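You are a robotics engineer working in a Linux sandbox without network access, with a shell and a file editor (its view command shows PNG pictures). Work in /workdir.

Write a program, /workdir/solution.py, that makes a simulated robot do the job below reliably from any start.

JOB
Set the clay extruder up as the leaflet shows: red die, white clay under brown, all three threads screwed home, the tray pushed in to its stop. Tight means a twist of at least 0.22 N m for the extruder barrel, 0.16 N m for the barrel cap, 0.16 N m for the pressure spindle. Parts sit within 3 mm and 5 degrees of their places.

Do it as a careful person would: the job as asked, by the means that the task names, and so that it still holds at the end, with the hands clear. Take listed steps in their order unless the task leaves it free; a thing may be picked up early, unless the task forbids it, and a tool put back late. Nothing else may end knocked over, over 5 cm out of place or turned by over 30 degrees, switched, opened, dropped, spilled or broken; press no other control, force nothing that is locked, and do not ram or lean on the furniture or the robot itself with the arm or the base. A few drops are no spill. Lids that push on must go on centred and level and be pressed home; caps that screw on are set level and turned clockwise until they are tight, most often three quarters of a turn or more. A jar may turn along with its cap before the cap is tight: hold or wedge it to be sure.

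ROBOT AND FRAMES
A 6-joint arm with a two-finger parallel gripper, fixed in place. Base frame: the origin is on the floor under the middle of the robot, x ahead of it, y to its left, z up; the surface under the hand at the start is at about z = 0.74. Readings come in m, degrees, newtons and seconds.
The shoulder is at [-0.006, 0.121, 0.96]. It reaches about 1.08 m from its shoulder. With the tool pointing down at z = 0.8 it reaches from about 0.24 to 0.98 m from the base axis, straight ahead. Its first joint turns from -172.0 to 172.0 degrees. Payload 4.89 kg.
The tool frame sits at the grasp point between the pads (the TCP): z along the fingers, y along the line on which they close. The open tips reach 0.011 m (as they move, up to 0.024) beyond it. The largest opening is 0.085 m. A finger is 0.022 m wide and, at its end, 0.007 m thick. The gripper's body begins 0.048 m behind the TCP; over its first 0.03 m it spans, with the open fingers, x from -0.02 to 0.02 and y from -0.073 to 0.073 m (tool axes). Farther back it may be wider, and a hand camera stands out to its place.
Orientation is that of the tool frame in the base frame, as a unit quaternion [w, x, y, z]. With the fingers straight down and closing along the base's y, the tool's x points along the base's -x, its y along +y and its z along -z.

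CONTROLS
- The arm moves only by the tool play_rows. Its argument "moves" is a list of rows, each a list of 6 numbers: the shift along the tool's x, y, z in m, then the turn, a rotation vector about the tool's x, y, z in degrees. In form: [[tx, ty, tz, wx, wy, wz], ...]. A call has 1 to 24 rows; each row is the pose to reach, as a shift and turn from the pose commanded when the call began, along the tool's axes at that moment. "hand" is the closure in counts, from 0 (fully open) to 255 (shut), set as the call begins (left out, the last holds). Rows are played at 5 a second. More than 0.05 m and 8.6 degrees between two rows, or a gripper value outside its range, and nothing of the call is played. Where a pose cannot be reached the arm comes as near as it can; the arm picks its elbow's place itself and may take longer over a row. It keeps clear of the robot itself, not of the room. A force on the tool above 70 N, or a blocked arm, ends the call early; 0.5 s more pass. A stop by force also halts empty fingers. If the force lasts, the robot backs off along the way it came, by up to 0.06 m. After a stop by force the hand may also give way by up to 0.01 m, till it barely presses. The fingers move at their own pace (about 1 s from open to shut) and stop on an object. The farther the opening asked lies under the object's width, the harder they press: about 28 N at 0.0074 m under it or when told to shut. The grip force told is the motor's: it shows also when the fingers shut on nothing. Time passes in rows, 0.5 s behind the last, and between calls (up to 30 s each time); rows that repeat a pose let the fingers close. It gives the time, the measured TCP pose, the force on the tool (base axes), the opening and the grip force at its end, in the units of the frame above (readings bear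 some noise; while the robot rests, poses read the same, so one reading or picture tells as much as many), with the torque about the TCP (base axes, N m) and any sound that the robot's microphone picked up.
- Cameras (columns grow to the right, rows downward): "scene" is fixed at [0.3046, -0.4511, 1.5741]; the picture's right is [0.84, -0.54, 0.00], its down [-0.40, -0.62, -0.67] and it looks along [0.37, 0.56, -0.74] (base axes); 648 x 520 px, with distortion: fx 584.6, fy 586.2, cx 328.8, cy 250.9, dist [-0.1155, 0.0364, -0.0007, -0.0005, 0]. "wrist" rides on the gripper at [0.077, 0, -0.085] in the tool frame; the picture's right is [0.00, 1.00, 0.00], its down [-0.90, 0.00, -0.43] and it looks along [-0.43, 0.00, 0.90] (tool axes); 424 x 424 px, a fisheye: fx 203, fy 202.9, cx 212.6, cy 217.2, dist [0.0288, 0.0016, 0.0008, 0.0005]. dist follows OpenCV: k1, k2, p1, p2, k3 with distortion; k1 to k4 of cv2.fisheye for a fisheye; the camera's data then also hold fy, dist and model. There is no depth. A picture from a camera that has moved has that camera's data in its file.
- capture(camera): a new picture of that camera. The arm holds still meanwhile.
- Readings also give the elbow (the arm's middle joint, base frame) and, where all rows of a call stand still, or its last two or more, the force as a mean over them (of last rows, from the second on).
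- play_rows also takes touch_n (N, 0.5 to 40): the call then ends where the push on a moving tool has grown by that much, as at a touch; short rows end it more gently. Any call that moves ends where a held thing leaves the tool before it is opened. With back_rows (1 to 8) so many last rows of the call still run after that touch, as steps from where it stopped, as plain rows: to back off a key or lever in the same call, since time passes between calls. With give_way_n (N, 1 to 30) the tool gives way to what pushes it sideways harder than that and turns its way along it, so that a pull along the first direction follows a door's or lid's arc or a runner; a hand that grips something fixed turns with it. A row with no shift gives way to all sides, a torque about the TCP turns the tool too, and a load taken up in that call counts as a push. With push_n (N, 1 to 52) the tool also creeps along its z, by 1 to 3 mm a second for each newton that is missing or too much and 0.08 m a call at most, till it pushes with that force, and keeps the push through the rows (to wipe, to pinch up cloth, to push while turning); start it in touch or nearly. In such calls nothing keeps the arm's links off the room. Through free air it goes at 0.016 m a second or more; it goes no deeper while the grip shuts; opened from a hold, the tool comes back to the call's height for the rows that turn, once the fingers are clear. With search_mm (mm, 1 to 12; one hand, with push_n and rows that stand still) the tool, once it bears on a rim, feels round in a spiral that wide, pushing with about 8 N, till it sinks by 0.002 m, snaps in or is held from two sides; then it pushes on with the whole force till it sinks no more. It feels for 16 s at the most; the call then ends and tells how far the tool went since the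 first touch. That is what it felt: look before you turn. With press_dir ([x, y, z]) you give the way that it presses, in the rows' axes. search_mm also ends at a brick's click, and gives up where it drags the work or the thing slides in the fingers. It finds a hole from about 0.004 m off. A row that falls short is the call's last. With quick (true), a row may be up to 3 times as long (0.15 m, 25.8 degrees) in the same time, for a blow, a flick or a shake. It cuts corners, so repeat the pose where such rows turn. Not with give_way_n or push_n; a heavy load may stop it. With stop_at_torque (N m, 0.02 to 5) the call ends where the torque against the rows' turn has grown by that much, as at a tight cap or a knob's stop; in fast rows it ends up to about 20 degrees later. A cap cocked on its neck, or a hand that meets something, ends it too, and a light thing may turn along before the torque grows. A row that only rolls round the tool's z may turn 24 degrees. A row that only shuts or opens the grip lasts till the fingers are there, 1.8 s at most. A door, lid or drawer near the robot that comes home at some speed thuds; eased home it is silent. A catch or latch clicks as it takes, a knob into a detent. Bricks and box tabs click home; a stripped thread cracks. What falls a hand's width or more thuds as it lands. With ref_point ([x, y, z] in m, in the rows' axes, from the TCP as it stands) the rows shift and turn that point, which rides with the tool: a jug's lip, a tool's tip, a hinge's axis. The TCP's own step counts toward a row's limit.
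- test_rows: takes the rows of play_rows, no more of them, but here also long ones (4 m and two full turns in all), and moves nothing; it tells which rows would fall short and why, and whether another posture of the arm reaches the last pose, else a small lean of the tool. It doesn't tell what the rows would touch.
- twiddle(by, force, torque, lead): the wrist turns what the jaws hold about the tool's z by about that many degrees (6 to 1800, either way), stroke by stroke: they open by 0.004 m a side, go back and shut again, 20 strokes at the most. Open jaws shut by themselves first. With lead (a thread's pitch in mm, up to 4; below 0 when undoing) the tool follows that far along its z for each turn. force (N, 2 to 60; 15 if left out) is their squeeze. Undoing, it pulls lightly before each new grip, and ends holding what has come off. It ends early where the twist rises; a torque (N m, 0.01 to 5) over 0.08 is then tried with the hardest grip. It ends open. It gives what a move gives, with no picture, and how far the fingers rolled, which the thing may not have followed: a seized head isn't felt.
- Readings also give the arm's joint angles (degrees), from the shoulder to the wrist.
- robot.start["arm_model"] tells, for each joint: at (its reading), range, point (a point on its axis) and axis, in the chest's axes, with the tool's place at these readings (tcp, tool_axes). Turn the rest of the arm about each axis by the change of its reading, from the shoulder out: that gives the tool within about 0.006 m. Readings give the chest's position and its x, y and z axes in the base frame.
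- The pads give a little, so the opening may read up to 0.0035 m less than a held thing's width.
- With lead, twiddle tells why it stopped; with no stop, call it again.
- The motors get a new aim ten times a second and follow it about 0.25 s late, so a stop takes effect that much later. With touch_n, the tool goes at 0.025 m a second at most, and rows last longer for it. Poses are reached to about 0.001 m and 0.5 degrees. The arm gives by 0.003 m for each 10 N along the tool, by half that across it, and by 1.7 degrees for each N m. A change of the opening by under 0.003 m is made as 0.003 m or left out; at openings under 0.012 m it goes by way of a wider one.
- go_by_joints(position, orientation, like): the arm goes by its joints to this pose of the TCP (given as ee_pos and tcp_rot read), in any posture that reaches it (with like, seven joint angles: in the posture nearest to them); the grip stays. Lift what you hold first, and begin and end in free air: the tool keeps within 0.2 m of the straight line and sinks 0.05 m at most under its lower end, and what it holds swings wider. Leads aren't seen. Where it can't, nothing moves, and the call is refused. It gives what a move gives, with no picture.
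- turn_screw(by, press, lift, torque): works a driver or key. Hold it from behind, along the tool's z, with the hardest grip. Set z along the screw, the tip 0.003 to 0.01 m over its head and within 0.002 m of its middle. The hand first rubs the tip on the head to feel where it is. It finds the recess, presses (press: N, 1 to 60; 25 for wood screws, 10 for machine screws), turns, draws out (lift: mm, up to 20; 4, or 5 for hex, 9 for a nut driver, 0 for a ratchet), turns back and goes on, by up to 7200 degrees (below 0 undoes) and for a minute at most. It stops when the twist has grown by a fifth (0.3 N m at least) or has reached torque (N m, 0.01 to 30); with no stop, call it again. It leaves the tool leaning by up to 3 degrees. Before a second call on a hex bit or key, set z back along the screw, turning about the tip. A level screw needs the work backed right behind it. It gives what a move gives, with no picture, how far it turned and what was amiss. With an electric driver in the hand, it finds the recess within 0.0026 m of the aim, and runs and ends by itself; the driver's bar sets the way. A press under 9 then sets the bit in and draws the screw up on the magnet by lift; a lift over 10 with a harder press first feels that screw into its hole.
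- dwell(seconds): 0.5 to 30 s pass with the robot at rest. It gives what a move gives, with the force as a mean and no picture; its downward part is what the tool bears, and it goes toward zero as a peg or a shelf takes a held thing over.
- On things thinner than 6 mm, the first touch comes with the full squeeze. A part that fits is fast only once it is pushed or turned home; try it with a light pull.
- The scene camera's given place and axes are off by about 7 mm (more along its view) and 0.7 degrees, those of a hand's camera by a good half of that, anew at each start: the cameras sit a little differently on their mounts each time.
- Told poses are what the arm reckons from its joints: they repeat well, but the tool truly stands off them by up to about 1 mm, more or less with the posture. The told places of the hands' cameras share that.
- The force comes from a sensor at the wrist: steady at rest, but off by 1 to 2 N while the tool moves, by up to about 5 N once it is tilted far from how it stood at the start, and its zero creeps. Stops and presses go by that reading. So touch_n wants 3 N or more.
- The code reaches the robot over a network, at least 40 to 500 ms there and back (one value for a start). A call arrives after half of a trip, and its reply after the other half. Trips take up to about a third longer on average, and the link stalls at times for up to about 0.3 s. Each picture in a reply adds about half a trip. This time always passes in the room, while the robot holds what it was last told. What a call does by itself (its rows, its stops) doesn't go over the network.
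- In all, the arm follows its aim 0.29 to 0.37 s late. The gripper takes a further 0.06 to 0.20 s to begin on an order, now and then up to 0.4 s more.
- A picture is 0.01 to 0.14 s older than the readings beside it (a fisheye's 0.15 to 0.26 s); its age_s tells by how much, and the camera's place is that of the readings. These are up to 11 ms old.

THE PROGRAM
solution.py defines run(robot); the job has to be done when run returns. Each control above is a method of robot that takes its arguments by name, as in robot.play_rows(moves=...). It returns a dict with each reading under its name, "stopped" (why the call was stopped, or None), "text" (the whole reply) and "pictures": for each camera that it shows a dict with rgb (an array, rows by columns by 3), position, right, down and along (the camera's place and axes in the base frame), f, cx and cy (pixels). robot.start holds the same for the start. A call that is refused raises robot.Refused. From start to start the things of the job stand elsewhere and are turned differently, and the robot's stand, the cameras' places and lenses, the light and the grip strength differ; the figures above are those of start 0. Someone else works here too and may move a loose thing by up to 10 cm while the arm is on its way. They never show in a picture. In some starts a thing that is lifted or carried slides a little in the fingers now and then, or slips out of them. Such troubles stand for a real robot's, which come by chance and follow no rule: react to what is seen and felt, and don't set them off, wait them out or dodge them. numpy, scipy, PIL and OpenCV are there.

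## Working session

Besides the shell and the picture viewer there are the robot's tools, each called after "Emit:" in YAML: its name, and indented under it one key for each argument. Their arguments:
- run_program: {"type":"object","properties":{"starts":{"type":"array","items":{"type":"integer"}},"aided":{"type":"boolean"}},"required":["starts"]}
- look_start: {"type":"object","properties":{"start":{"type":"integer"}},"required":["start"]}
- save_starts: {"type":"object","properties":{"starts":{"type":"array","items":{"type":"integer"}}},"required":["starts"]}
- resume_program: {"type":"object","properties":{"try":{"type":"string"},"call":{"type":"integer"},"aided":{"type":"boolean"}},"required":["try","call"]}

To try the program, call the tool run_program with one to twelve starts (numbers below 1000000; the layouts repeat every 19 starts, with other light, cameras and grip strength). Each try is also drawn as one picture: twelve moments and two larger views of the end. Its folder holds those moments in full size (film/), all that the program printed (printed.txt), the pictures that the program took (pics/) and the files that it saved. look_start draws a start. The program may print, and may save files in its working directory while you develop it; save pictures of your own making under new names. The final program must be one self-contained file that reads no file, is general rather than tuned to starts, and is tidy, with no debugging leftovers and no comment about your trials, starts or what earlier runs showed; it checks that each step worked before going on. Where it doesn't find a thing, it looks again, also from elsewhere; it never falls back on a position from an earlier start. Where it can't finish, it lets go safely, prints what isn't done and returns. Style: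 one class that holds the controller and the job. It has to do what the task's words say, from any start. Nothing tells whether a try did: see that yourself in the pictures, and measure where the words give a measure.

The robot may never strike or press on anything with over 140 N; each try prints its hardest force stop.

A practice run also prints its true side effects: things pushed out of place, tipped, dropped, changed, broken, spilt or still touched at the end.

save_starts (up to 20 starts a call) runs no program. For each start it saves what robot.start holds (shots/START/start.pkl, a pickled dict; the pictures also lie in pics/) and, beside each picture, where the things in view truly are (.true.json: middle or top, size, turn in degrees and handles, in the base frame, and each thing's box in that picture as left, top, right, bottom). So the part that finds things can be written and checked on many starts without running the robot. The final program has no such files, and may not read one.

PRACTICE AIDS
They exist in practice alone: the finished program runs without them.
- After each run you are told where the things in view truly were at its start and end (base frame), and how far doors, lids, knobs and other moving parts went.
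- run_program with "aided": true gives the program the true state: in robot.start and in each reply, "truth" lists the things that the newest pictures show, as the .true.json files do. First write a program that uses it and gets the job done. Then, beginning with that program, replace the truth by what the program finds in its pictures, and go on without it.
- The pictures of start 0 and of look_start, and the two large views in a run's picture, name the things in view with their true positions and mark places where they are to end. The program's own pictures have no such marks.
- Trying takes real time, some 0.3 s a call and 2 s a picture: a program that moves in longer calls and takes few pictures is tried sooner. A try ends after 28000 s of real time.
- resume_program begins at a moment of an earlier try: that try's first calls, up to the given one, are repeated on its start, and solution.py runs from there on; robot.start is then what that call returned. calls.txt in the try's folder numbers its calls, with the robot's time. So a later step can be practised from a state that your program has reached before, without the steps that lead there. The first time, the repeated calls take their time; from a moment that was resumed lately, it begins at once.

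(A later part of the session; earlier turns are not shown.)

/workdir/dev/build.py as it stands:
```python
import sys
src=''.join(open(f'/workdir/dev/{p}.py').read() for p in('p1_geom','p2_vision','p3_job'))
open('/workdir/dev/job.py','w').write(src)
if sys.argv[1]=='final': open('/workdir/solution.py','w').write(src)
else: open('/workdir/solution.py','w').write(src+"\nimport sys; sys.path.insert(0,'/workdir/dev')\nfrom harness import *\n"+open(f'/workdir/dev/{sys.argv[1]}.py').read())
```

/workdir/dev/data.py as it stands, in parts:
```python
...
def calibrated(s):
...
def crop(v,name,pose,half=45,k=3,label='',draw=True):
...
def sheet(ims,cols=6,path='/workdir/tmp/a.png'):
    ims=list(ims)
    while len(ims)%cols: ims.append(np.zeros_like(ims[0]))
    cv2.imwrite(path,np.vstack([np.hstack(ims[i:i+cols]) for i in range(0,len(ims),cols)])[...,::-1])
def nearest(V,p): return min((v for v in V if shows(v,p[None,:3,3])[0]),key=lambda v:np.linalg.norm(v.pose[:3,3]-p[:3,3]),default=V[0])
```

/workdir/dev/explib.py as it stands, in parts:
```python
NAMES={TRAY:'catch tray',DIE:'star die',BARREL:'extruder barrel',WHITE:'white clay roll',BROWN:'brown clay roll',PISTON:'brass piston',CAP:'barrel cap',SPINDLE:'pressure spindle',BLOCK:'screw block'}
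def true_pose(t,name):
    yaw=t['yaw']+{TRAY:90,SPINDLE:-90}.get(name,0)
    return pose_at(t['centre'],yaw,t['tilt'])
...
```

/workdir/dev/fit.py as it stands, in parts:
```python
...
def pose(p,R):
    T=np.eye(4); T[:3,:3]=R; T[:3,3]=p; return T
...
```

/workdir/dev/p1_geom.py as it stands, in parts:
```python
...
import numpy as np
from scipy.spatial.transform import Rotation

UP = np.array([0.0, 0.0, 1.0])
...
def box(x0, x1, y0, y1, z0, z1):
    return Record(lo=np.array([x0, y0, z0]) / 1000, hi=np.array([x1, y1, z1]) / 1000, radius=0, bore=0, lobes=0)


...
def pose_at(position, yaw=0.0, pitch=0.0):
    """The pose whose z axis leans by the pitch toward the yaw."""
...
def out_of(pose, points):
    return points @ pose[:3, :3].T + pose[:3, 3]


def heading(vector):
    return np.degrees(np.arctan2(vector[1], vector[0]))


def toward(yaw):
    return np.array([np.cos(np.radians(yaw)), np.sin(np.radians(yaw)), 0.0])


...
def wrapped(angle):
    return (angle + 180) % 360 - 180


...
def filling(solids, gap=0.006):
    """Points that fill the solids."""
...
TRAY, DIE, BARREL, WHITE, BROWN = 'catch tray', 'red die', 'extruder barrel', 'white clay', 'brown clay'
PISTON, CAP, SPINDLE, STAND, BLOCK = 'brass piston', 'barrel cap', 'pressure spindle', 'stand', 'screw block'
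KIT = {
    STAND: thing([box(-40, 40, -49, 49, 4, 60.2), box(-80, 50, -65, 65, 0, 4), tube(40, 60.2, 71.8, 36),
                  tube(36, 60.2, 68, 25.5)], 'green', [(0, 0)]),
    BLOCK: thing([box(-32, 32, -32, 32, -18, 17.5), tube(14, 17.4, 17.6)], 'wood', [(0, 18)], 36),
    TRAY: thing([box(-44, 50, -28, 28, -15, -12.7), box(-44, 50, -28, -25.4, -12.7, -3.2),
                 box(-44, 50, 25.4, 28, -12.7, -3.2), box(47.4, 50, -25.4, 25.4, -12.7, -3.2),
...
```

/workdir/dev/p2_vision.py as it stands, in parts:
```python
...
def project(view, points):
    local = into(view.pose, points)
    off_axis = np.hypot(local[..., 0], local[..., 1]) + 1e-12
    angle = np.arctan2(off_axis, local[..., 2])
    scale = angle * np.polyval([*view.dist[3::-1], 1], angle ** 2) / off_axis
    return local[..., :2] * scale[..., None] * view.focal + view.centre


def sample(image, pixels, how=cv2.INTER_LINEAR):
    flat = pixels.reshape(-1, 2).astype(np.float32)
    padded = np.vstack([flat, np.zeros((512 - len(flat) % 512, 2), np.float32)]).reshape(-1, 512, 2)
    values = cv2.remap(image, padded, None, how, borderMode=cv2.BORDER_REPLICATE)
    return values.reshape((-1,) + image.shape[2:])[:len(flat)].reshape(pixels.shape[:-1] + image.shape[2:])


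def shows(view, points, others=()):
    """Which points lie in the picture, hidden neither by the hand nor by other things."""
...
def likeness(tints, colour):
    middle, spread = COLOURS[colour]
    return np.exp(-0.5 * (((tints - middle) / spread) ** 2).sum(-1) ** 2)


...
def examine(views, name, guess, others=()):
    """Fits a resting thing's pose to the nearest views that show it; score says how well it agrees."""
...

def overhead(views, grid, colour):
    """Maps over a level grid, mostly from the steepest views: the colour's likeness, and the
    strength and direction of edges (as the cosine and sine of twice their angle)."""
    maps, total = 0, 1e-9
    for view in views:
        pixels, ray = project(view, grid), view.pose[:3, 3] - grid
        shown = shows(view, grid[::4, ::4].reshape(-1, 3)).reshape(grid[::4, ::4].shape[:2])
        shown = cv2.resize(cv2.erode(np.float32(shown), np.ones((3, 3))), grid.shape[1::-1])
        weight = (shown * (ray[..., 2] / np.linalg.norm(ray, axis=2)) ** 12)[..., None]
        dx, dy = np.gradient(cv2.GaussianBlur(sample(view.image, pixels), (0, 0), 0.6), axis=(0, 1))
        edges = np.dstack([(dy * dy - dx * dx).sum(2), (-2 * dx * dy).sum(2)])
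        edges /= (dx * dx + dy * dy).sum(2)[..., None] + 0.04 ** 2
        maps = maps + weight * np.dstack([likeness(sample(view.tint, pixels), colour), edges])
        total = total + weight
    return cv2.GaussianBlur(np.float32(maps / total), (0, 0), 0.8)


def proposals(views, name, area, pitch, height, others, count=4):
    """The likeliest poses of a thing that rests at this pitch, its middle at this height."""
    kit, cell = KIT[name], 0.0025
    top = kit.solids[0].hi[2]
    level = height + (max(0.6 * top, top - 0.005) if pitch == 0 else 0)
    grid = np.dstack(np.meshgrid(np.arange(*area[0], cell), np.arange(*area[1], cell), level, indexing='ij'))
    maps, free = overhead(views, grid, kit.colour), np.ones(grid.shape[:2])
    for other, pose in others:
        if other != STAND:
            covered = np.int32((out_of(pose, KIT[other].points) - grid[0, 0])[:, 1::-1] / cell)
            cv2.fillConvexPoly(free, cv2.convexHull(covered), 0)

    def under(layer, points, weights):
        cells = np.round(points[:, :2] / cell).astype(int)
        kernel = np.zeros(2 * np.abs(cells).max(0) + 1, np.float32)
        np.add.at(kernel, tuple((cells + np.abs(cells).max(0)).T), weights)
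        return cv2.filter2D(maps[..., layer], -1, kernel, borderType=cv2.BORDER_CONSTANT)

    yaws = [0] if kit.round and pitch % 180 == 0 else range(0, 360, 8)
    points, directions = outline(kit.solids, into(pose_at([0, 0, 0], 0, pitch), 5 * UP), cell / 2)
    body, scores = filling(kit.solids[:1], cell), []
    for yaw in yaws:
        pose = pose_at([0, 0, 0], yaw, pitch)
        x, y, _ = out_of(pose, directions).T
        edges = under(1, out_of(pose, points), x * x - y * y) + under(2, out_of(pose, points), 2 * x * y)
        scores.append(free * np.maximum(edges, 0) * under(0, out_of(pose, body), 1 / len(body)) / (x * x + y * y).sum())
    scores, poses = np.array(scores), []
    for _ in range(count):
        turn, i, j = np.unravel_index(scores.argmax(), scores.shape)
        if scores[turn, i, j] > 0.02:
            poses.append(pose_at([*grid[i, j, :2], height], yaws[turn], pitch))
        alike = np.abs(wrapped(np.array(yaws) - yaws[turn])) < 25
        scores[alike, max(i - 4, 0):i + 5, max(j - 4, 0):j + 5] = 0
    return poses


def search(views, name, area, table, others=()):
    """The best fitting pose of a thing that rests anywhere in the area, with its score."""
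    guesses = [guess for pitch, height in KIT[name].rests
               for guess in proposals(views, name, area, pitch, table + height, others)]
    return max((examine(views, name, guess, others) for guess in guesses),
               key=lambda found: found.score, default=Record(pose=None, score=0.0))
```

View /workdir/tmp/a.png

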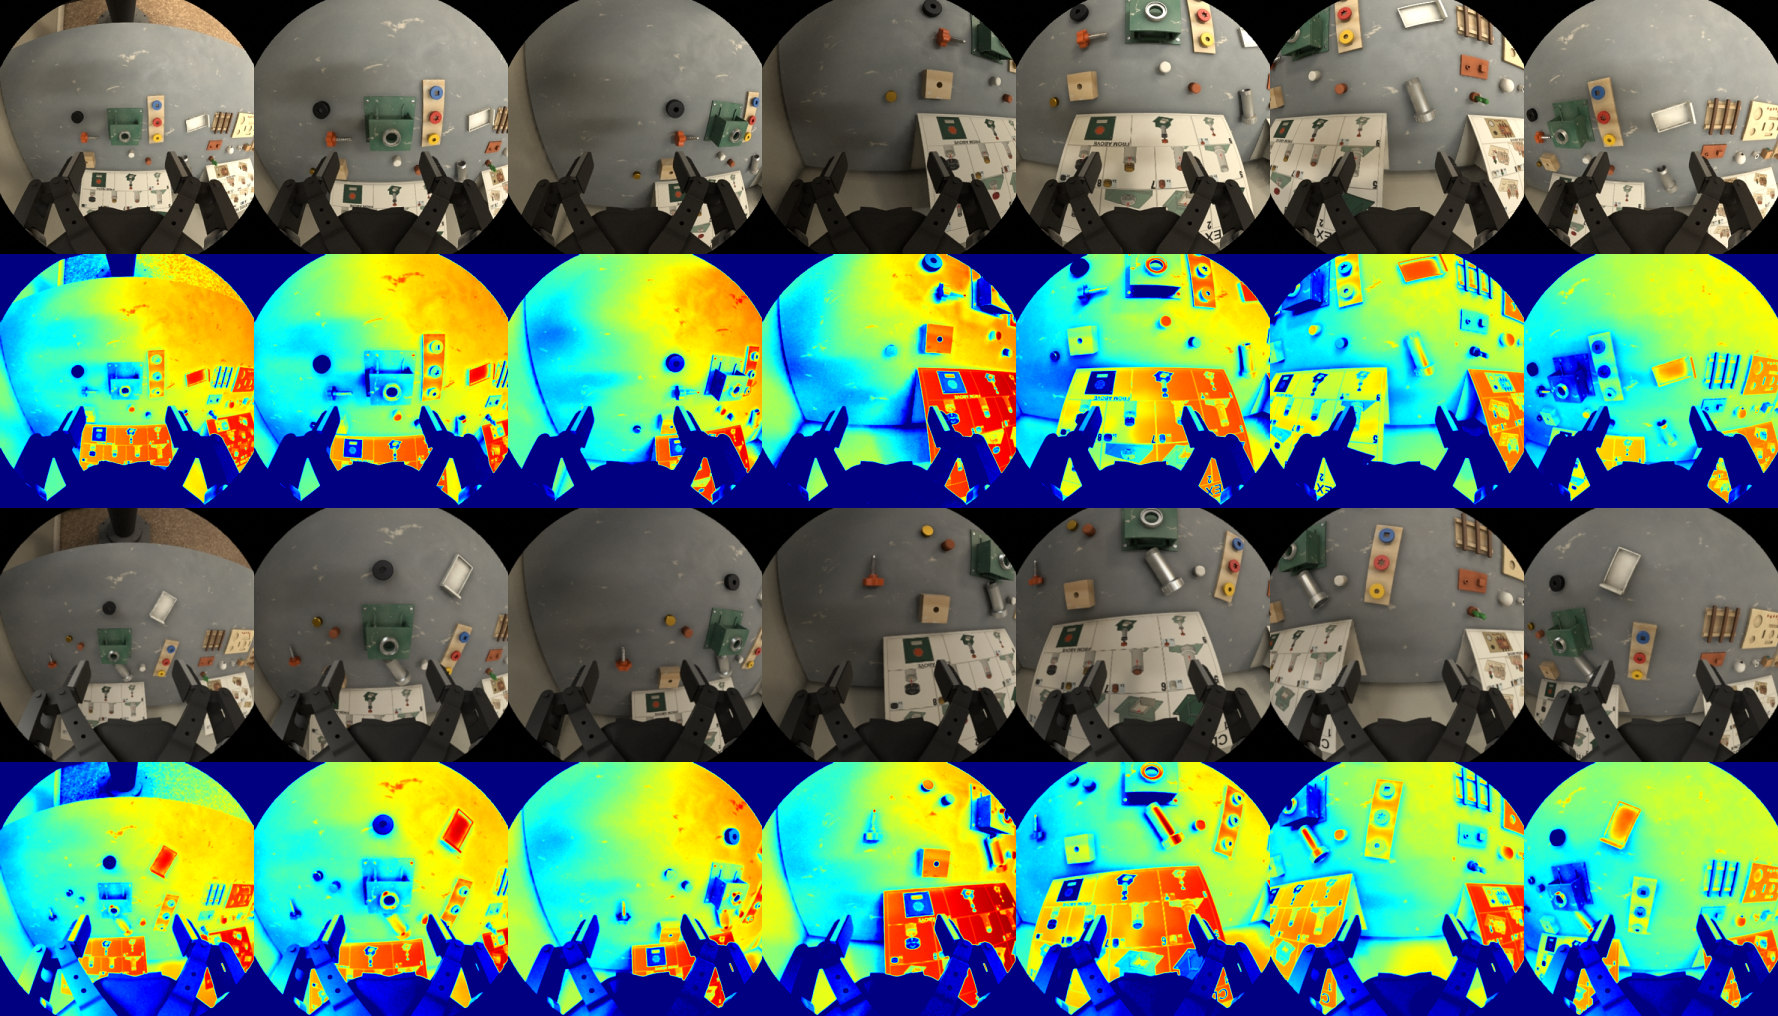

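```bash
cd /workdir/dev; cat >> p2_vision.py <<'E'


def readings(views, layers, points):
    """What each view's layer shows at the points; nan where it doesn't show them."""
    return np.array([np.where(shows(view, points), sample(layer, project(view, points)), np.nan)
                     for view, layer in zip(views, layers)])


def leaflets(views, area, table):
    """Points on the leaflets, which slope up and away from long, bright edges on the table."""
    grid = level_grid(area, table, 0.005)
    bright = readings(views, [view.tint[..., 0] for view in views], grid.reshape(-1, 3)).reshape(-1, *grid.shape[:2])
    steps = np.clip(np.roll(bright, -2, 1) - np.roll(bright, 1, 1), -0.5, 0.5)
    edges = np.uint8(np.nansum(steps, 0) > 0.2 * np.isfinite(steps).sum(0))
    edges = cv2.dilate(cv2.morphologyEx(edges, cv2.MORPH_OPEN, np.ones((1, 5))), np.ones((3, 15)))
    edges = cv2.dilate(cv2.erode(edges[:-3], np.ones((1, 45))), np.ones((1, 33)))
    feet = np.array([grid[row.argmax() + 3, j] for j, row in enumerate(edges.T) if row.any() and j % 2]).reshape(-1, 3)
    return (feet[:, None] + np.outer(np.arange(0, 0.275, 0.01), (0.36, 0, 1))).reshape(-1, 3)


def low_things(views, area, table):
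    """Points that may belong to things on the table: no view shows bare table behind them."""
    bare = []
    for view in views:
        bright = np.uint8(np.clip(view.tint[..., 0] * 80 + 128, 0, 255))
        bare.append(likeness(view.tint, 'table') * (bright < cv2.medianBlur(bright, 61) + 18.0))
    points, found = level_grid(area, table, 0.005).reshape(-1, 3), []
    for rise in (0.008, 0.01, 0.012, 0.015, 0.02):
        points = points + rise * UP
        seen = readings(views, [np.float32(layer) for layer in bare], points)
        points = points[(np.isfinite(seen).sum(0) > 1) & ~(seen > 0.35).any(0)]
        found.append(points)
    return np.vstack(found)
E
python3 - <<'E'
p='p2_vision.py'; s=open(p).read()
s=s.replace('''def overhead(views''','''def level_grid(area, level, cell):
    return np.dstack(np.meshgrid(np.arange(*area[0], cell), np.arange(*area[1], cell), level, indexing='ij'))


def overhead(views''')
s=s.replace("np.dstack(np.meshgrid(np.arange(*area[0], cell), np.arange(*area[1], cell), level, indexing='ij'))\n    maps","level_grid(area, level, cell)\n    maps")
open(p,'w').write(s)
E
python3 build.py final
cat > t13.py <<'E'
from data import *
ims=[]
for s in map(int,sys.argv[1:]):
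    V,T,o=calibrated(s); c=o.pose[:3,3]; W=V[:1]+V[8:]; t=time.time()
    area=[(c[0]-.3,c[0]+.32),(c[1]-.5,c[1]+.7)]
    grid=level_grid(area,c[2],.005)
    L=leaflets(W,area,c[2]); C=low_things(W,area,c[2])
    for v in V: v.pose=v.told
    L0=leaflets([V[0]],area,0.74)
    for l in (L,L0):
        f=l[::28]-c; m=abs(f[:,1])<.3
        print(s,f[m].min(0)[:2],f[m].max(0)[:2],f[~m].min(0,initial=9)[:2],f[~m].max(0,initial=-9)[:2],end=' | ')
    print(round(time.time()-t,1),len(C))
    H=np.zeros(grid.shape[:2]); q=np.int32((C-grid[0,0])[:,:2]/.005+.5); np.maximum.at(H,tuple(q.T),C[:,2]-c[2])
    im=cv2.applyColorMap(np.uint8(H/0.07*255),cv2.COLORMAP_JET)[...,::-1].copy(); im[H==0]=0
    q=np.int32((L[::28]-grid[0,0])[:,:2]/.005+.5); im[tuple(q.T)]=255
    for n in NAMES:
        q=np.int32((out_of(true_pose(T[NAMES[n]],n),KIT[n].points)-grid[0,0])[:,1::-1]/0.005+.5)
        cv2.polylines(im,[cv2.convexHull(q)],True,(255,0,255))
    ims+= [cv2.resize(im[::-1,::-1],None,fx=2,fy=2,interpolation=0)]
sheet(ims,3)
E
python3 t13.py 19 20 21 22 23 24 25 26 27 28
```

```text
19 [-0.285 -0.295] [0.235 0.215] [0.23  0.445] [0.23  0.695] | 19 [-0.005 -0.185] [0.23  0.195] [0.225 0.435] [0.225 0.695] | 0.6 10505
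20 [ 0.22  -0.195] [0.23  0.225] [0.225 0.445] [0.225 0.695] | 20 [ 0.215 -0.175] [0.22  0.185] [0.215 0.435] [0.215 0.695] | 0.6 9530
21 [ 0.22  -0.265] [0.25  0.295] [-0.08   0.305] [0.25  0.695] | 21 [-0.015 -0.145] [0.235 0.275] [-0.09   0.515] [0.21  0.695] | 0.6 11200
22 [-0.285 -0.295] [0.24  0.295] [-0.285  0.305] [0.225 0.695] | 22 [ 0.105 -0.155] [0.225 0.235] [-0.08   0.565] [-0.08   0.695] | 0.6 9954
23 [ 0.235 -0.225] [0.24  0.195] [0.23  0.445] [0.23  0.695] | 23 [-0.285 -0.285] [0.235 0.145] [0.13  0.305] [0.225 0.695] | 0.6 10924
24 [ 0.23  -0.205] [0.23  0.215] [0.125 0.445] [0.225 0.695] | 24 [ 0.14  -0.075] [0.23  0.295] [0.12  0.305] [0.23  0.695] | 0.6 13539
25 [-0.285 -0.235] [0.23  0.255] [0.14  0.455] [0.23  0.695] | 25 [-0.285 -0.245] [0.23  0.145] [0.23  0.445] [0.23  0.695] | 0.6 7990
26 [ 0.235 -0.185] [0.24  0.225] [0.23  0.445] [0.235 0.695] | 26 [ 0.075 -0.125] [0.24  0.235] [0.235 0.445] [0.235 0.695] | 0.6 10461
27 [ 0.215 -0.275] [0.225 0.145] [0.23  0.445] [0.23  0.695] | 27 [ 0.21  -0.145] [0.225 0.155] [0.22  0.445] [0.225 0.695] | 0.6 10482
28 [-0.285 -0.295] [0.22  0.235] [-0.285 -0.365] [0.225 0.695] | 28 [-0.285 -0.295] [0.225 0.105] [0.235 0.445] [0.235 0.695] | 0.6 10241Traceback (most recent call last):
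  File "/workdir/dev/t13.py", line 21, in <module>
    sheet(ims,3)
    ~~~~~^^^^^^^
  File "/workdir/dev/data.py", line 40, in sheet
    cv2.imwrite(path,np.vstack([np.hstack(ims[i:i+cols]) for i in range(0,len(ims),cols)])[...,::-1])
                                ~~~~~~~~~^^^^^^^^^^^^^^^
    return _nx.concatenate(arrs, 1, dtype=dtype, casting=casting)
           ~~~~~~~~~~~~~~~^^^^^^^^^^^^^^^^^^^^^^^^^^^^^^^^^^^^^^^
ValueError: all the input array dimensions except for the concatenation axis must match exactly, but along dimension 0, the array at index 0 has size 248 and the array at index 2 has size 250
```

View /workdir/tmp/a.png

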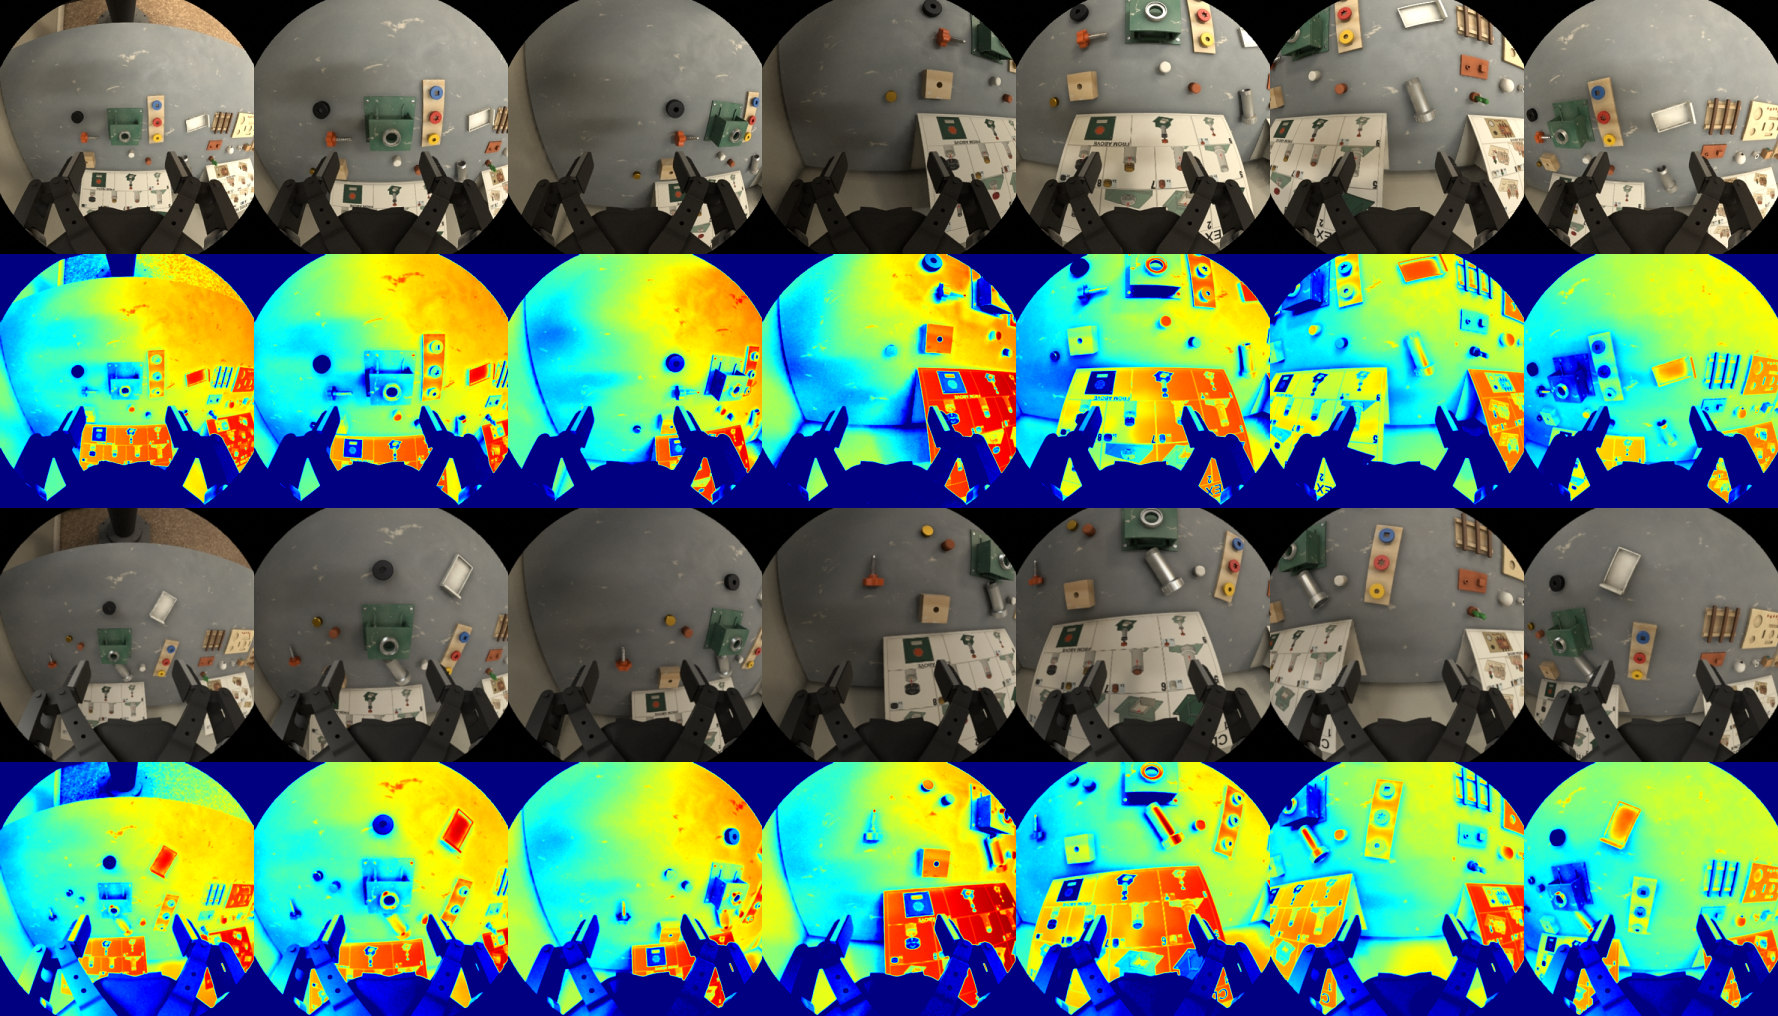

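```bash
cd /workdir/dev; python3 - <<'E'
p='p2_vision.py'; s=open(p).read()
a=s.index('def leaflets'); b=s.index('def low_things')
s=s[:a]+'''def leaflets(views, area, table):
    """Points on the leaflets, which slope up and away from long, bright edges on the table."""
    cell, points = 0.005, [np.zeros((0, 3))]
    grid = level_grid(area, table, cell)
    bright = readings(views, [view.tint[..., 0] for view in views], grid.reshape(-1, 3)).reshape(-1, *grid.shape[:2])
    steps = np.clip(np.pad(bright[:, 4:] - bright[:, :-4], ((0, 0), (3, 1), (0, 0))), -0.1, 0.4)
    evidence = np.nansum(steps - 0.15, 0) / np.maximum(np.isfinite(steps).sum(0), 1)
    yaws, along = np.arange(-20, 21), np.arange(-0.21, 0.211, cell)
    scores = np.array([summed(evidence, np.outer(along, toward(yaw + 90)) / cell, 1 / len(along)) for yaw in yaws])
    while scores.max() > 0.07:
        turn, i, j = np.unravel_index(scores.argmax(), scores.shape)
        face = pose_at(grid[i, j] - 0.008 * toward(yaws[turn]), yaws[turn], 20)
        points.append(out_of(face, filling([box(0, 0, -220, 220, 0, 285)], 0.012)))
        scores[:, :, max(j - len(along), 0):j + len(along)] = 0
    return np.unique(np.vstack(points), axis=0)


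'''+s[b:]
s=s.replace('''    def under(layer, points, weights):
        cells = np.round(points[:, :2] / cell).astype(int)
        kernel = np.zeros(2 * np.abs(cells).max(0) + 1, np.float32)
        np.add.at(kernel, tuple((cells + np.abs(cells).max(0)).T), weights)
        return cv2.filter2D(maps[..., layer], -1, kernel, borderType=cv2.BORDER_CONSTANT)

''','')
s=s.replace('''        edges = under(1, out_of(pose, points), x * x - y * y) + under(2, out_of(pose, points), 2 * x * y)
        scores.append(free * np.maximum(edges, 0) * under(0, out_of(pose, body), 1 / len(body)) / (x * x + y * y).sum())
''','''        rim, inside = out_of(pose, points) / cell, out_of(pose, body) / cell
        edges = summed(maps[..., 1], rim, x * x - y * y) + summed(maps[..., 2], rim, 2 * x * y)
        scores.append(free * np.maximum(edges, 0) / (x * x + y * y).sum() * summed(maps[..., 0], inside, 1 / len(body)))
''')
s=s.replace('''def overhead(views''','''def summed(layer, offsets, weights):
    """For each cell of a map, the weighted sum of the cells at these offsets from it."""
    cells = np.round(offsets[:, :2]).astype(int)
    kernel = np.zeros(2 * np.abs(cells).max(0) + 1, np.float32)
    np.add.at(kernel, tuple((cells + np.abs(cells).max(0)).T), weights)
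    return cv2.filter2D(layer, -1, kernel, borderType=cv2.BORDER_CONSTANT)


def overhead(views''')
open(p,'w').write(s)
E
python3 build.py final
cat > t13.py <<'E'
from data import *
ims=[]
for s in map(int,sys.argv[1:]):
    V,T,o=calibrated(s); c=o.pose[:3,3]; W=V[:1]+V[8:]; t=time.time()
    area=[(c[0]-.3,c[0]+.321),(c[1]-.5,c[1]+.701)]
    grid=level_grid(area,c[2],.005); wide=[(c[0]+.08,c[0]+.45),(c[1]-.9,c[1]+.9)]
    L=leaflets(W,wide,c[2]); C=low_things(W,area,c[2])
    for v in V: v.pose=v.told
    L0=leaflets([V[0],V[9]],wide,0.74)
    for l in (L,L0):
        f=l[l[:,2]<l[:,2].min()+.001]-c; m=abs(f[:,1])<.33
        print(s,f[m].min(0)[:2],f[m].max(0)[:2],f[~m].min(0,initial=9)[:2],f[~m].max(0,initial=-9)[:2],end=' | ')
    print(round(time.time()-t,1),len(C),len(L))
    H=np.zeros(grid.shape[:2]); q=np.int32((C-grid[0,0])[:,:2]/.005+.5); np.maximum.at(H,tuple(q.T),C[:,2]-c[2])
    im=cv2.applyColorMap(np.uint8(H/0.07*255),cv2.COLORMAP_JET)[...,::-1].copy(); im[H==0]=0
    q=np.int32((L-grid[0,0])[:,:2]/.005+.5); q=q[(q<H.shape).all(1)&(q>=0).all(1)]; im[tuple(q.T)]=255
    for n in NAMES:
        q=np.int32((out_of(true_pose(T[NAMES[n]],n),KIT[n].points)-grid[0,0])[:,1::-1]/0.005+.5)
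        cv2.polylines(im,[cv2.convexHull(q)],True,(255,0,255))
    ims+= [cv2.resize(im[::-1,::-1],None,fx=2,fy=2,interpolation=0)]
print(list(T))
sheet(ims,3)
E
python3 t13.py 19 20 21 22 23 24 25 26 27 28
```

```text
19 [ 0.214 -0.322] [0.437 0.22 ] [ 0.219 -0.655] [0.437 0.88 ] | 19 [ 0.227 -0.235] [0.227 0.205] [0.218 0.425] [0.226 0.865] | 0.7 10553 2850
20 [ 0.205 -0.184] [0.229 0.255] [0.214 0.44 ] [0.23 0.88] | 20 [ 0.204 -0.23 ] [0.22 0.21] [0.208 0.425] [0.216 0.865] | 0.7 9644 1900
21 [ 0.204 -0.27 ] [0.22 0.17] [0.213 0.43 ] [0.221 0.87 ] | 21 [ 0.2   -0.154] [0.224 0.285] [0.203 0.46 ] [0.211 0.9  ] | 0.7 11234 1900
22 [ 0.2   -0.305] [0.224 0.134] [0.217 0.435] [0.217 0.875] | 22 [ 0.2  -0.29] [0.224 0.149] [0.218 0.455] [0.226 0.895] | 0.7 9977 1900
23 [ 0.227 -0.235] [0.227 0.205] [0.214 0.445] [0.23  0.885] | 23 [ 0.227 -0.235] [0.227 0.205] [0.218 0.435] [0.226 0.875] | 0.7 10931 1900
24 [ 0.214 -0.215] [0.23  0.225] [0.214 0.44 ] [0.23 0.88] | 24 [ 0.223 -0.22 ] [0.231 0.22 ] [0.223 0.41 ] [0.231 0.85 ] | 0.7 13575 1900
25 [ 0.218 -0.325] [0.437 0.26 ] [ 0.214 -0.61 ] [0.437 0.885] | 25 [ 0.227 -0.19 ] [0.227 0.25 ] [0.223 0.435] [0.231 0.875] | 0.7 8013 2850
26 [ 0.219 -0.2  ] [0.235 0.24 ] [0.219 0.44 ] [0.235 0.88 ] | 26 [ 0.232 -0.2  ] [0.232 0.24 ] [0.227 0.435] [0.227 0.875] | 0.7 10486 1900
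27 [ 0.192 -0.279] [0.222 0.16 ] [0.219 0.44 ] [0.235 0.88 ] | 27 [ 0.187 -0.279] [0.217 0.16 ] [0.217 0.435] [0.217 0.875] | 0.7 10599 1900
28 [ 0.195 -0.2  ] [0.219 0.239] [0.214 0.445] [0.23  0.885] | 28 [ 0.21  -0.225] [0.234 0.214] [0.219 0.39 ] [0.235 0.83 ] | 0.7 10246 1900
['star die', 'white clay roll', 'brown clay roll', 'brass piston', 'catch tray', 'extruder barrel', 'barrel cap', 'pressure spindle', 'square die', 'die board', 'screw block', 'coil die', 'extruder leaflet', 'roof beam', 'ribbed drying board', 'clay cactus', 'flat roof']
```

View /workdir/tmp/a.png

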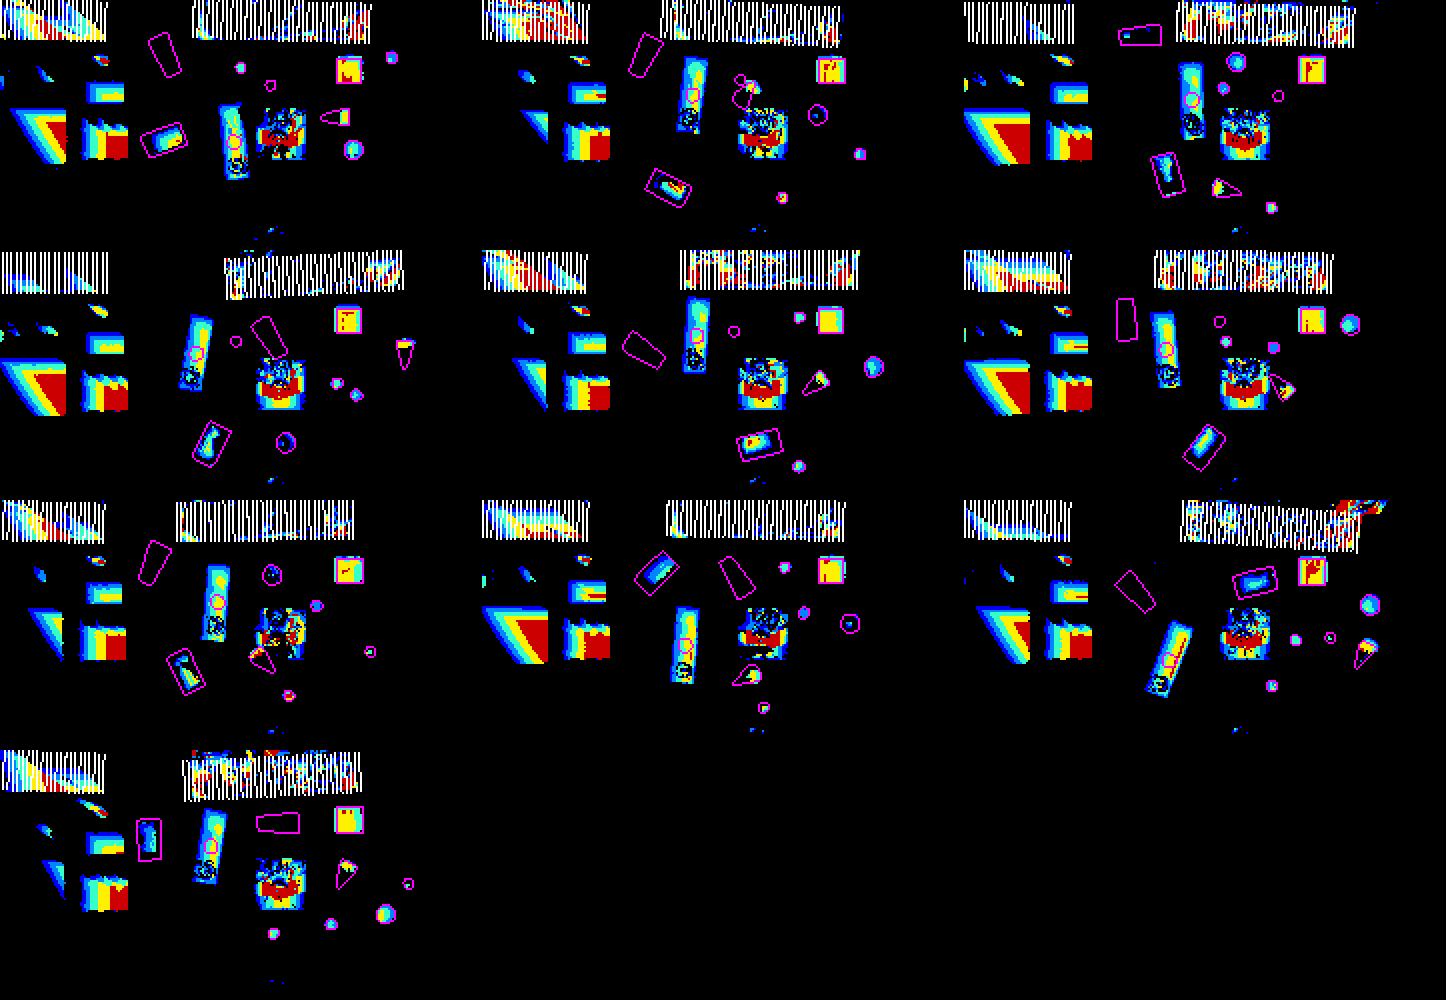

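```bash
cd /workdir/dev; cat > t15.py <<'E'
from data import *
for s in range(19,29):
    V,T,o=calibrated(s); c=o.pose[:3,3]; t=T.get('extruder leaflet')
    if t: print(s,np.array(t['centre'])-c,t['yaw'],t['size'],'y range',t['centre'][1]-c[1]-.21,t['centre'][1]-c[1]+.21)
E
python3 t15.py
python3 - <<'E'
p='p2_vision.py'; s=open(p).read()
s=s.replace('''def proposals(views, name, area, pitch, height, others, count=4):
    """The likeliest poses of a thing that rests at this pitch, its middle at this height."""''','''def proposals(views, name, area, pitch, height, taken, count=6):
    """The likeliest poses of a thing that rests at this pitch and height, away from the taken points."""''')
a=s.index("    maps, free = overhead"); b=s.index("    yaws = [0] if")
s=s[:a]+'''    maps = overhead(views, grid, kit.colour)
    free = KDTree(taken[:, :2]).query(grid[..., :2], distance_upper_bound=0.008)[0] > 0.008
'''+s[b:]
a=s.index("def search("); b=s.index("def readings")
s=s[:a]+'''def search(views, name, area, table, others=(), paper=np.zeros((0, 3))):
    """The best fitting pose of a thing that rests anywhere in the area, with its score."""
    taken = np.vstack([paper] + [out_of(pose, KIT[other].points) for other, pose in others])
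    guesses = [guess for pitch, height in KIT[name].rests
               for guess in proposals(views, name, area, pitch, table + height, taken[taken[:, 2] > table + 0.007])]
    return max((examine(views, name, guess, others) for guess in guesses),
               key=lambda found: found.score, default=Record(pose=None, score=0.0))


'''+s[b:]
open(p,'w').write(s)
p='p1_geom.py'; s=open(p).read()
s=s.replace("from scipy.spatial.transform","from scipy.spatial import KDTree\nfrom scipy.spatial.transform")
open(p,'w').write(s)
E
python3 build.py final
cat > t9.py <<'E'
from data import *
for s in map(int,sys.argv[1:]):
    V,T,o=calibrated(s); W=V[:1]+V[8:]; c=o.pose[:3,3].copy(); 
    area=[(c[0]-.3,c[0]+.3),(c[1]-.46,c[1]+.44)]; t=time.time(); line=f'{s} '; O=[(STAND,o.pose)]
    L=leaflets(W,[(c[0]+.08,c[0]+.45),(c[1]-.9,c[1]+.9)],c[2])
    for n in [BLOCK,TRAY,DIE,WHITE,BROWN,PISTON,CAP,SPINDLE,BARREL]:
        taken=np.vstack([L]+[out_of(p,KIT[m].points) for m,p in O]); taken=taken[taken[:,2]>c[2]+.007]
        F=[examine(W,n,g,O) for p,h in KIT[n].rests for g in proposals(W,n,area,p,c[2]+h,taken)]; rank=np.argmax([f.score for f in F]); f=F[rank]
        second=max([g.score for g in F if np.linalg.norm(g.pose[:3,3]-f.pose[:3,3])>.04],default=0); O.append((n,f.pose))
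        P=true_pose(T[NAMES[n]],n); e=(f.pose[:3,3]-P[:3,3])*1000; ang=np.degrees(np.arccos(min(1,f.pose[:3,2]@P[:3,2]))) if n!=TRAY else wrapped(heading(f.pose[:3,0])-heading(P[:3,0]))
        line+=f'|{n.split()[-1][:4]}{rank} {f.score:.2f}/{second:.2f} {np.linalg.norm(e):.1f} {ang:.0f}'
    print(line,f'{time.time()-t:.0f}s',flush=True)
E
export OMP_NUM_THREADS=1; python3 t9.py 19 20 21 22 23 > ../tmp/o1 & python3 t9.py 24 25 26 27 28 > ../tmp/o2; wait; cat ../tmp/o1 ../tmp/o2
```

```text
19 [0.319 0.    0.132] -90.0 [0.42, 0.193, 0.265] y range -0.20989112789599373 0.21010887210400625
20 [0.313 0.009 0.134] -92.0 [0.42, 0.193, 0.265] y range -0.20111308693288718 0.2188869130671128
21 [ 0.315 -0.055  0.133] -92.0 [0.42, 0.193, 0.265] y range -0.26531832045770243 0.15468167954229756
22 [ 0.307 -0.076  0.133] -86.0 [0.42, 0.193, 0.265] y range -0.2862098812171069 0.1337901187828931
23 [ 0.325 -0.016  0.133] -89.0 [0.42, 0.193, 0.265] y range -0.2262572832878883 0.19374271671211168
24 [ 0.319 -0.     0.133] -90.0 [0.42, 0.193, 0.265] y range -0.2101493926403069 0.20985060735969308
25 [0.319 0.038 0.133] -88.0 [0.42, 0.193, 0.265] y range -0.17171274844664572 0.24828725155335427
26 [0.323 0.019 0.134] -89.0 [0.42, 0.193, 0.265] y range -0.19074806910238817 0.2292519308976118
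27 [ 0.304 -0.069  0.134] -92.0 [0.42, 0.193, 0.265] y range -0.2788494543764835 0.14115054562351648
28 [0.308 0.015 0.133] -87.0 [0.42, 0.193, 0.265] y range -0.19456437263794954 0.22543562736205044
19 |bloc0 0.85/0.00 1.2 0|tray2 0.46/0.00 3.6 -1|die0 0.77/0.09 1.5 0|clay0 0.59/0.08 1.0 0|clay0 0.84/0.35 1.3 0|pist0 0.77/0.21 2.0 0|cap0 0.65/0.18 1.2 0|spin0 0.53/0.31 1.0 0|barr0 0.47/0.14 223.6 87 14s
20 |bloc1 0.86/0.00 1.0 0|tray0 0.48/0.00 2.7 -0|die0 0.82/0.10 1.6 0|clay0 0.46/0.11 1.4 0|clay0 0.86/0.29 0.7 0|pist0 0.63/0.23 2.2 0|cap0 0.56/0.00 1.5 0|spin6 0.49/0.23 1.0 137|barr5 0.59/0.31 1.5 1 13s
21 |bloc0 0.76/0.00 1.5 0|tray0 0.55/0.00 2.2 -0|die0 0.75/0.08 2.0 0|clay0 0.57/0.13 1.6 0|clay0 0.81/0.31 2.6 0|pist0 0.68/0.23 1.2 0|cap3 0.65/0.00 1.7 0|spin0 0.40/0.26 1.5 0|barr1 0.59/0.52 1.9 1 13s
22 |bloc2 0.62/0.00 1.2 0|tray0 0.55/0.00 7.3 1|die0 0.69/0.09 1.6 0|clay0 0.50/0.14 0.4 0|clay0 0.56/0.28 0.6 0|pist1 0.64/0.22 0.2 0|cap0 0.52/0.14 1.2 0|spin0 0.43/0.37 2.4 2|barr2 0.56/0.19 1.4 1 13s
23 |bloc3 0.87/0.00 0.7 0|tray2 0.60/0.00 5.9 0|die0 0.88/0.12 1.0 0|clay0 0.64/0.22 0.7 0|clay0 0.87/0.32 1.1 0|pist0 0.67/0.35 1.1 0|cap1 0.68/0.15 1.0 0|spin0 0.39/0.28 4.4 6|barr3 0.60/0.51 1.7 2 13s
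24 |bloc0 0.70/0.18 1.3 0|tray1 0.66/0.00 6.2 0|die0 0.59/0.07 1.4 0|clay0 0.49/0.13 1.3 0|clay0 0.68/0.29 1.6 0|pist0 0.68/0.23 1.1 0|cap0 0.59/0.16 1.6 0|spin0 0.48/0.32 0.6 1|barr1 0.42/0.26 4.9 5 14s
25 |bloc1 0.78/0.00 2.1 0|tray4 0.50/0.00 5.0 1|die0 0.68/0.08 2.9 0|clay0 0.47/0.10 2.3 0|clay0 0.58/0.29 1.3 0|pist0 0.62/0.28 2.9 0|cap3 0.67/0.15 2.1 0|spin0 0.42/0.26 4.5 1|barr2 0.48/0.45 4.9 1 13s
26 |bloc3 0.69/0.00 0.6 0|tray0 0.52/0.00 2.7 -0|die0 0.75/0.09 1.5 0|clay0 0.64/0.11 3.0 0|clay0 0.69/0.26 2.2 0|pist0 0.55/0.28 2.2 0|cap0 0.51/0.07 1.1 0|spin6 0.53/0.27 1.5 28|barr0 0.47/0.20 203.3 76 13s
27 |bloc3 0.81/0.00 1.6 0|tray0 0.66/0.00 1.5 -0|die0 0.82/0.10 1.2 0|clay0 0.58/0.19 2.0 0|clay0 0.79/0.33 1.7 0|pist0 0.68/0.25 1.1 0|cap4 0.62/0.18 2.3 0|spin0 0.43/0.38 2.1 4|barr3 0.43/0.42 301.0 116 13s
28 |bloc0 0.58/0.00 2.2 0|tray2 0.59/0.00 4.2 1|die0 0.67/0.05 3.2 0|clay0 0.51/0.16 1.8 0|clay0 0.61/0.27 1.3 0|pist0 0.72/0.25 0.6 0|cap2 0.58/0.00 2.7 0|spin0 0.45/0.25 1.2 3|barr1 0.65/0.42 3.4 1 13s
```

```bash
cd /workdir/dev; cat > t16.py <<'E'
from data import *
ims=[]
for s in map(int,sys.argv[1:]):
    V,T,o=calibrated(s); W=V[:1]+V[8:]; c=o.pose[:3,3].copy(); 
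    area=[(c[0]-.3,c[0]+.3),(c[1]-.46,c[1]+.44)]; O=[(STAND,o.pose)]+[(n,true_pose(T[NAMES[n]],n)) for n in NAMES if n!=BARREL]
    L=leaflets(W,[(c[0]+.08,c[0]+.45),(c[1]-.9,c[1]+.9)],c[2]); n=BARREL
    taken=np.vstack([L]+[out_of(p,KIT[m].points) for m,p in O]); taken=taken[taken[:,2]>c[2]+.007]
    F=[examine(W,n,g,O) for p,h in KIT[n].rests for g in proposals(W,n,area,p,c[2]+h,taken)]
    F=F[:6]+[max(F[6:],key=lambda f:f.score),examine(W,n,true_pose(T[NAMES[n]],n),O)]
    for f in F: ims.append(crop(nearest(W,f.pose),n,f.pose,55,2,f'{s} {f.score:.2f} {np.round(f.pose[:2,3]-c[:2],2)}'))
sheet(ims,8)
E
python3 t16.py 19 21 26 27
```

```text
(no output)
```

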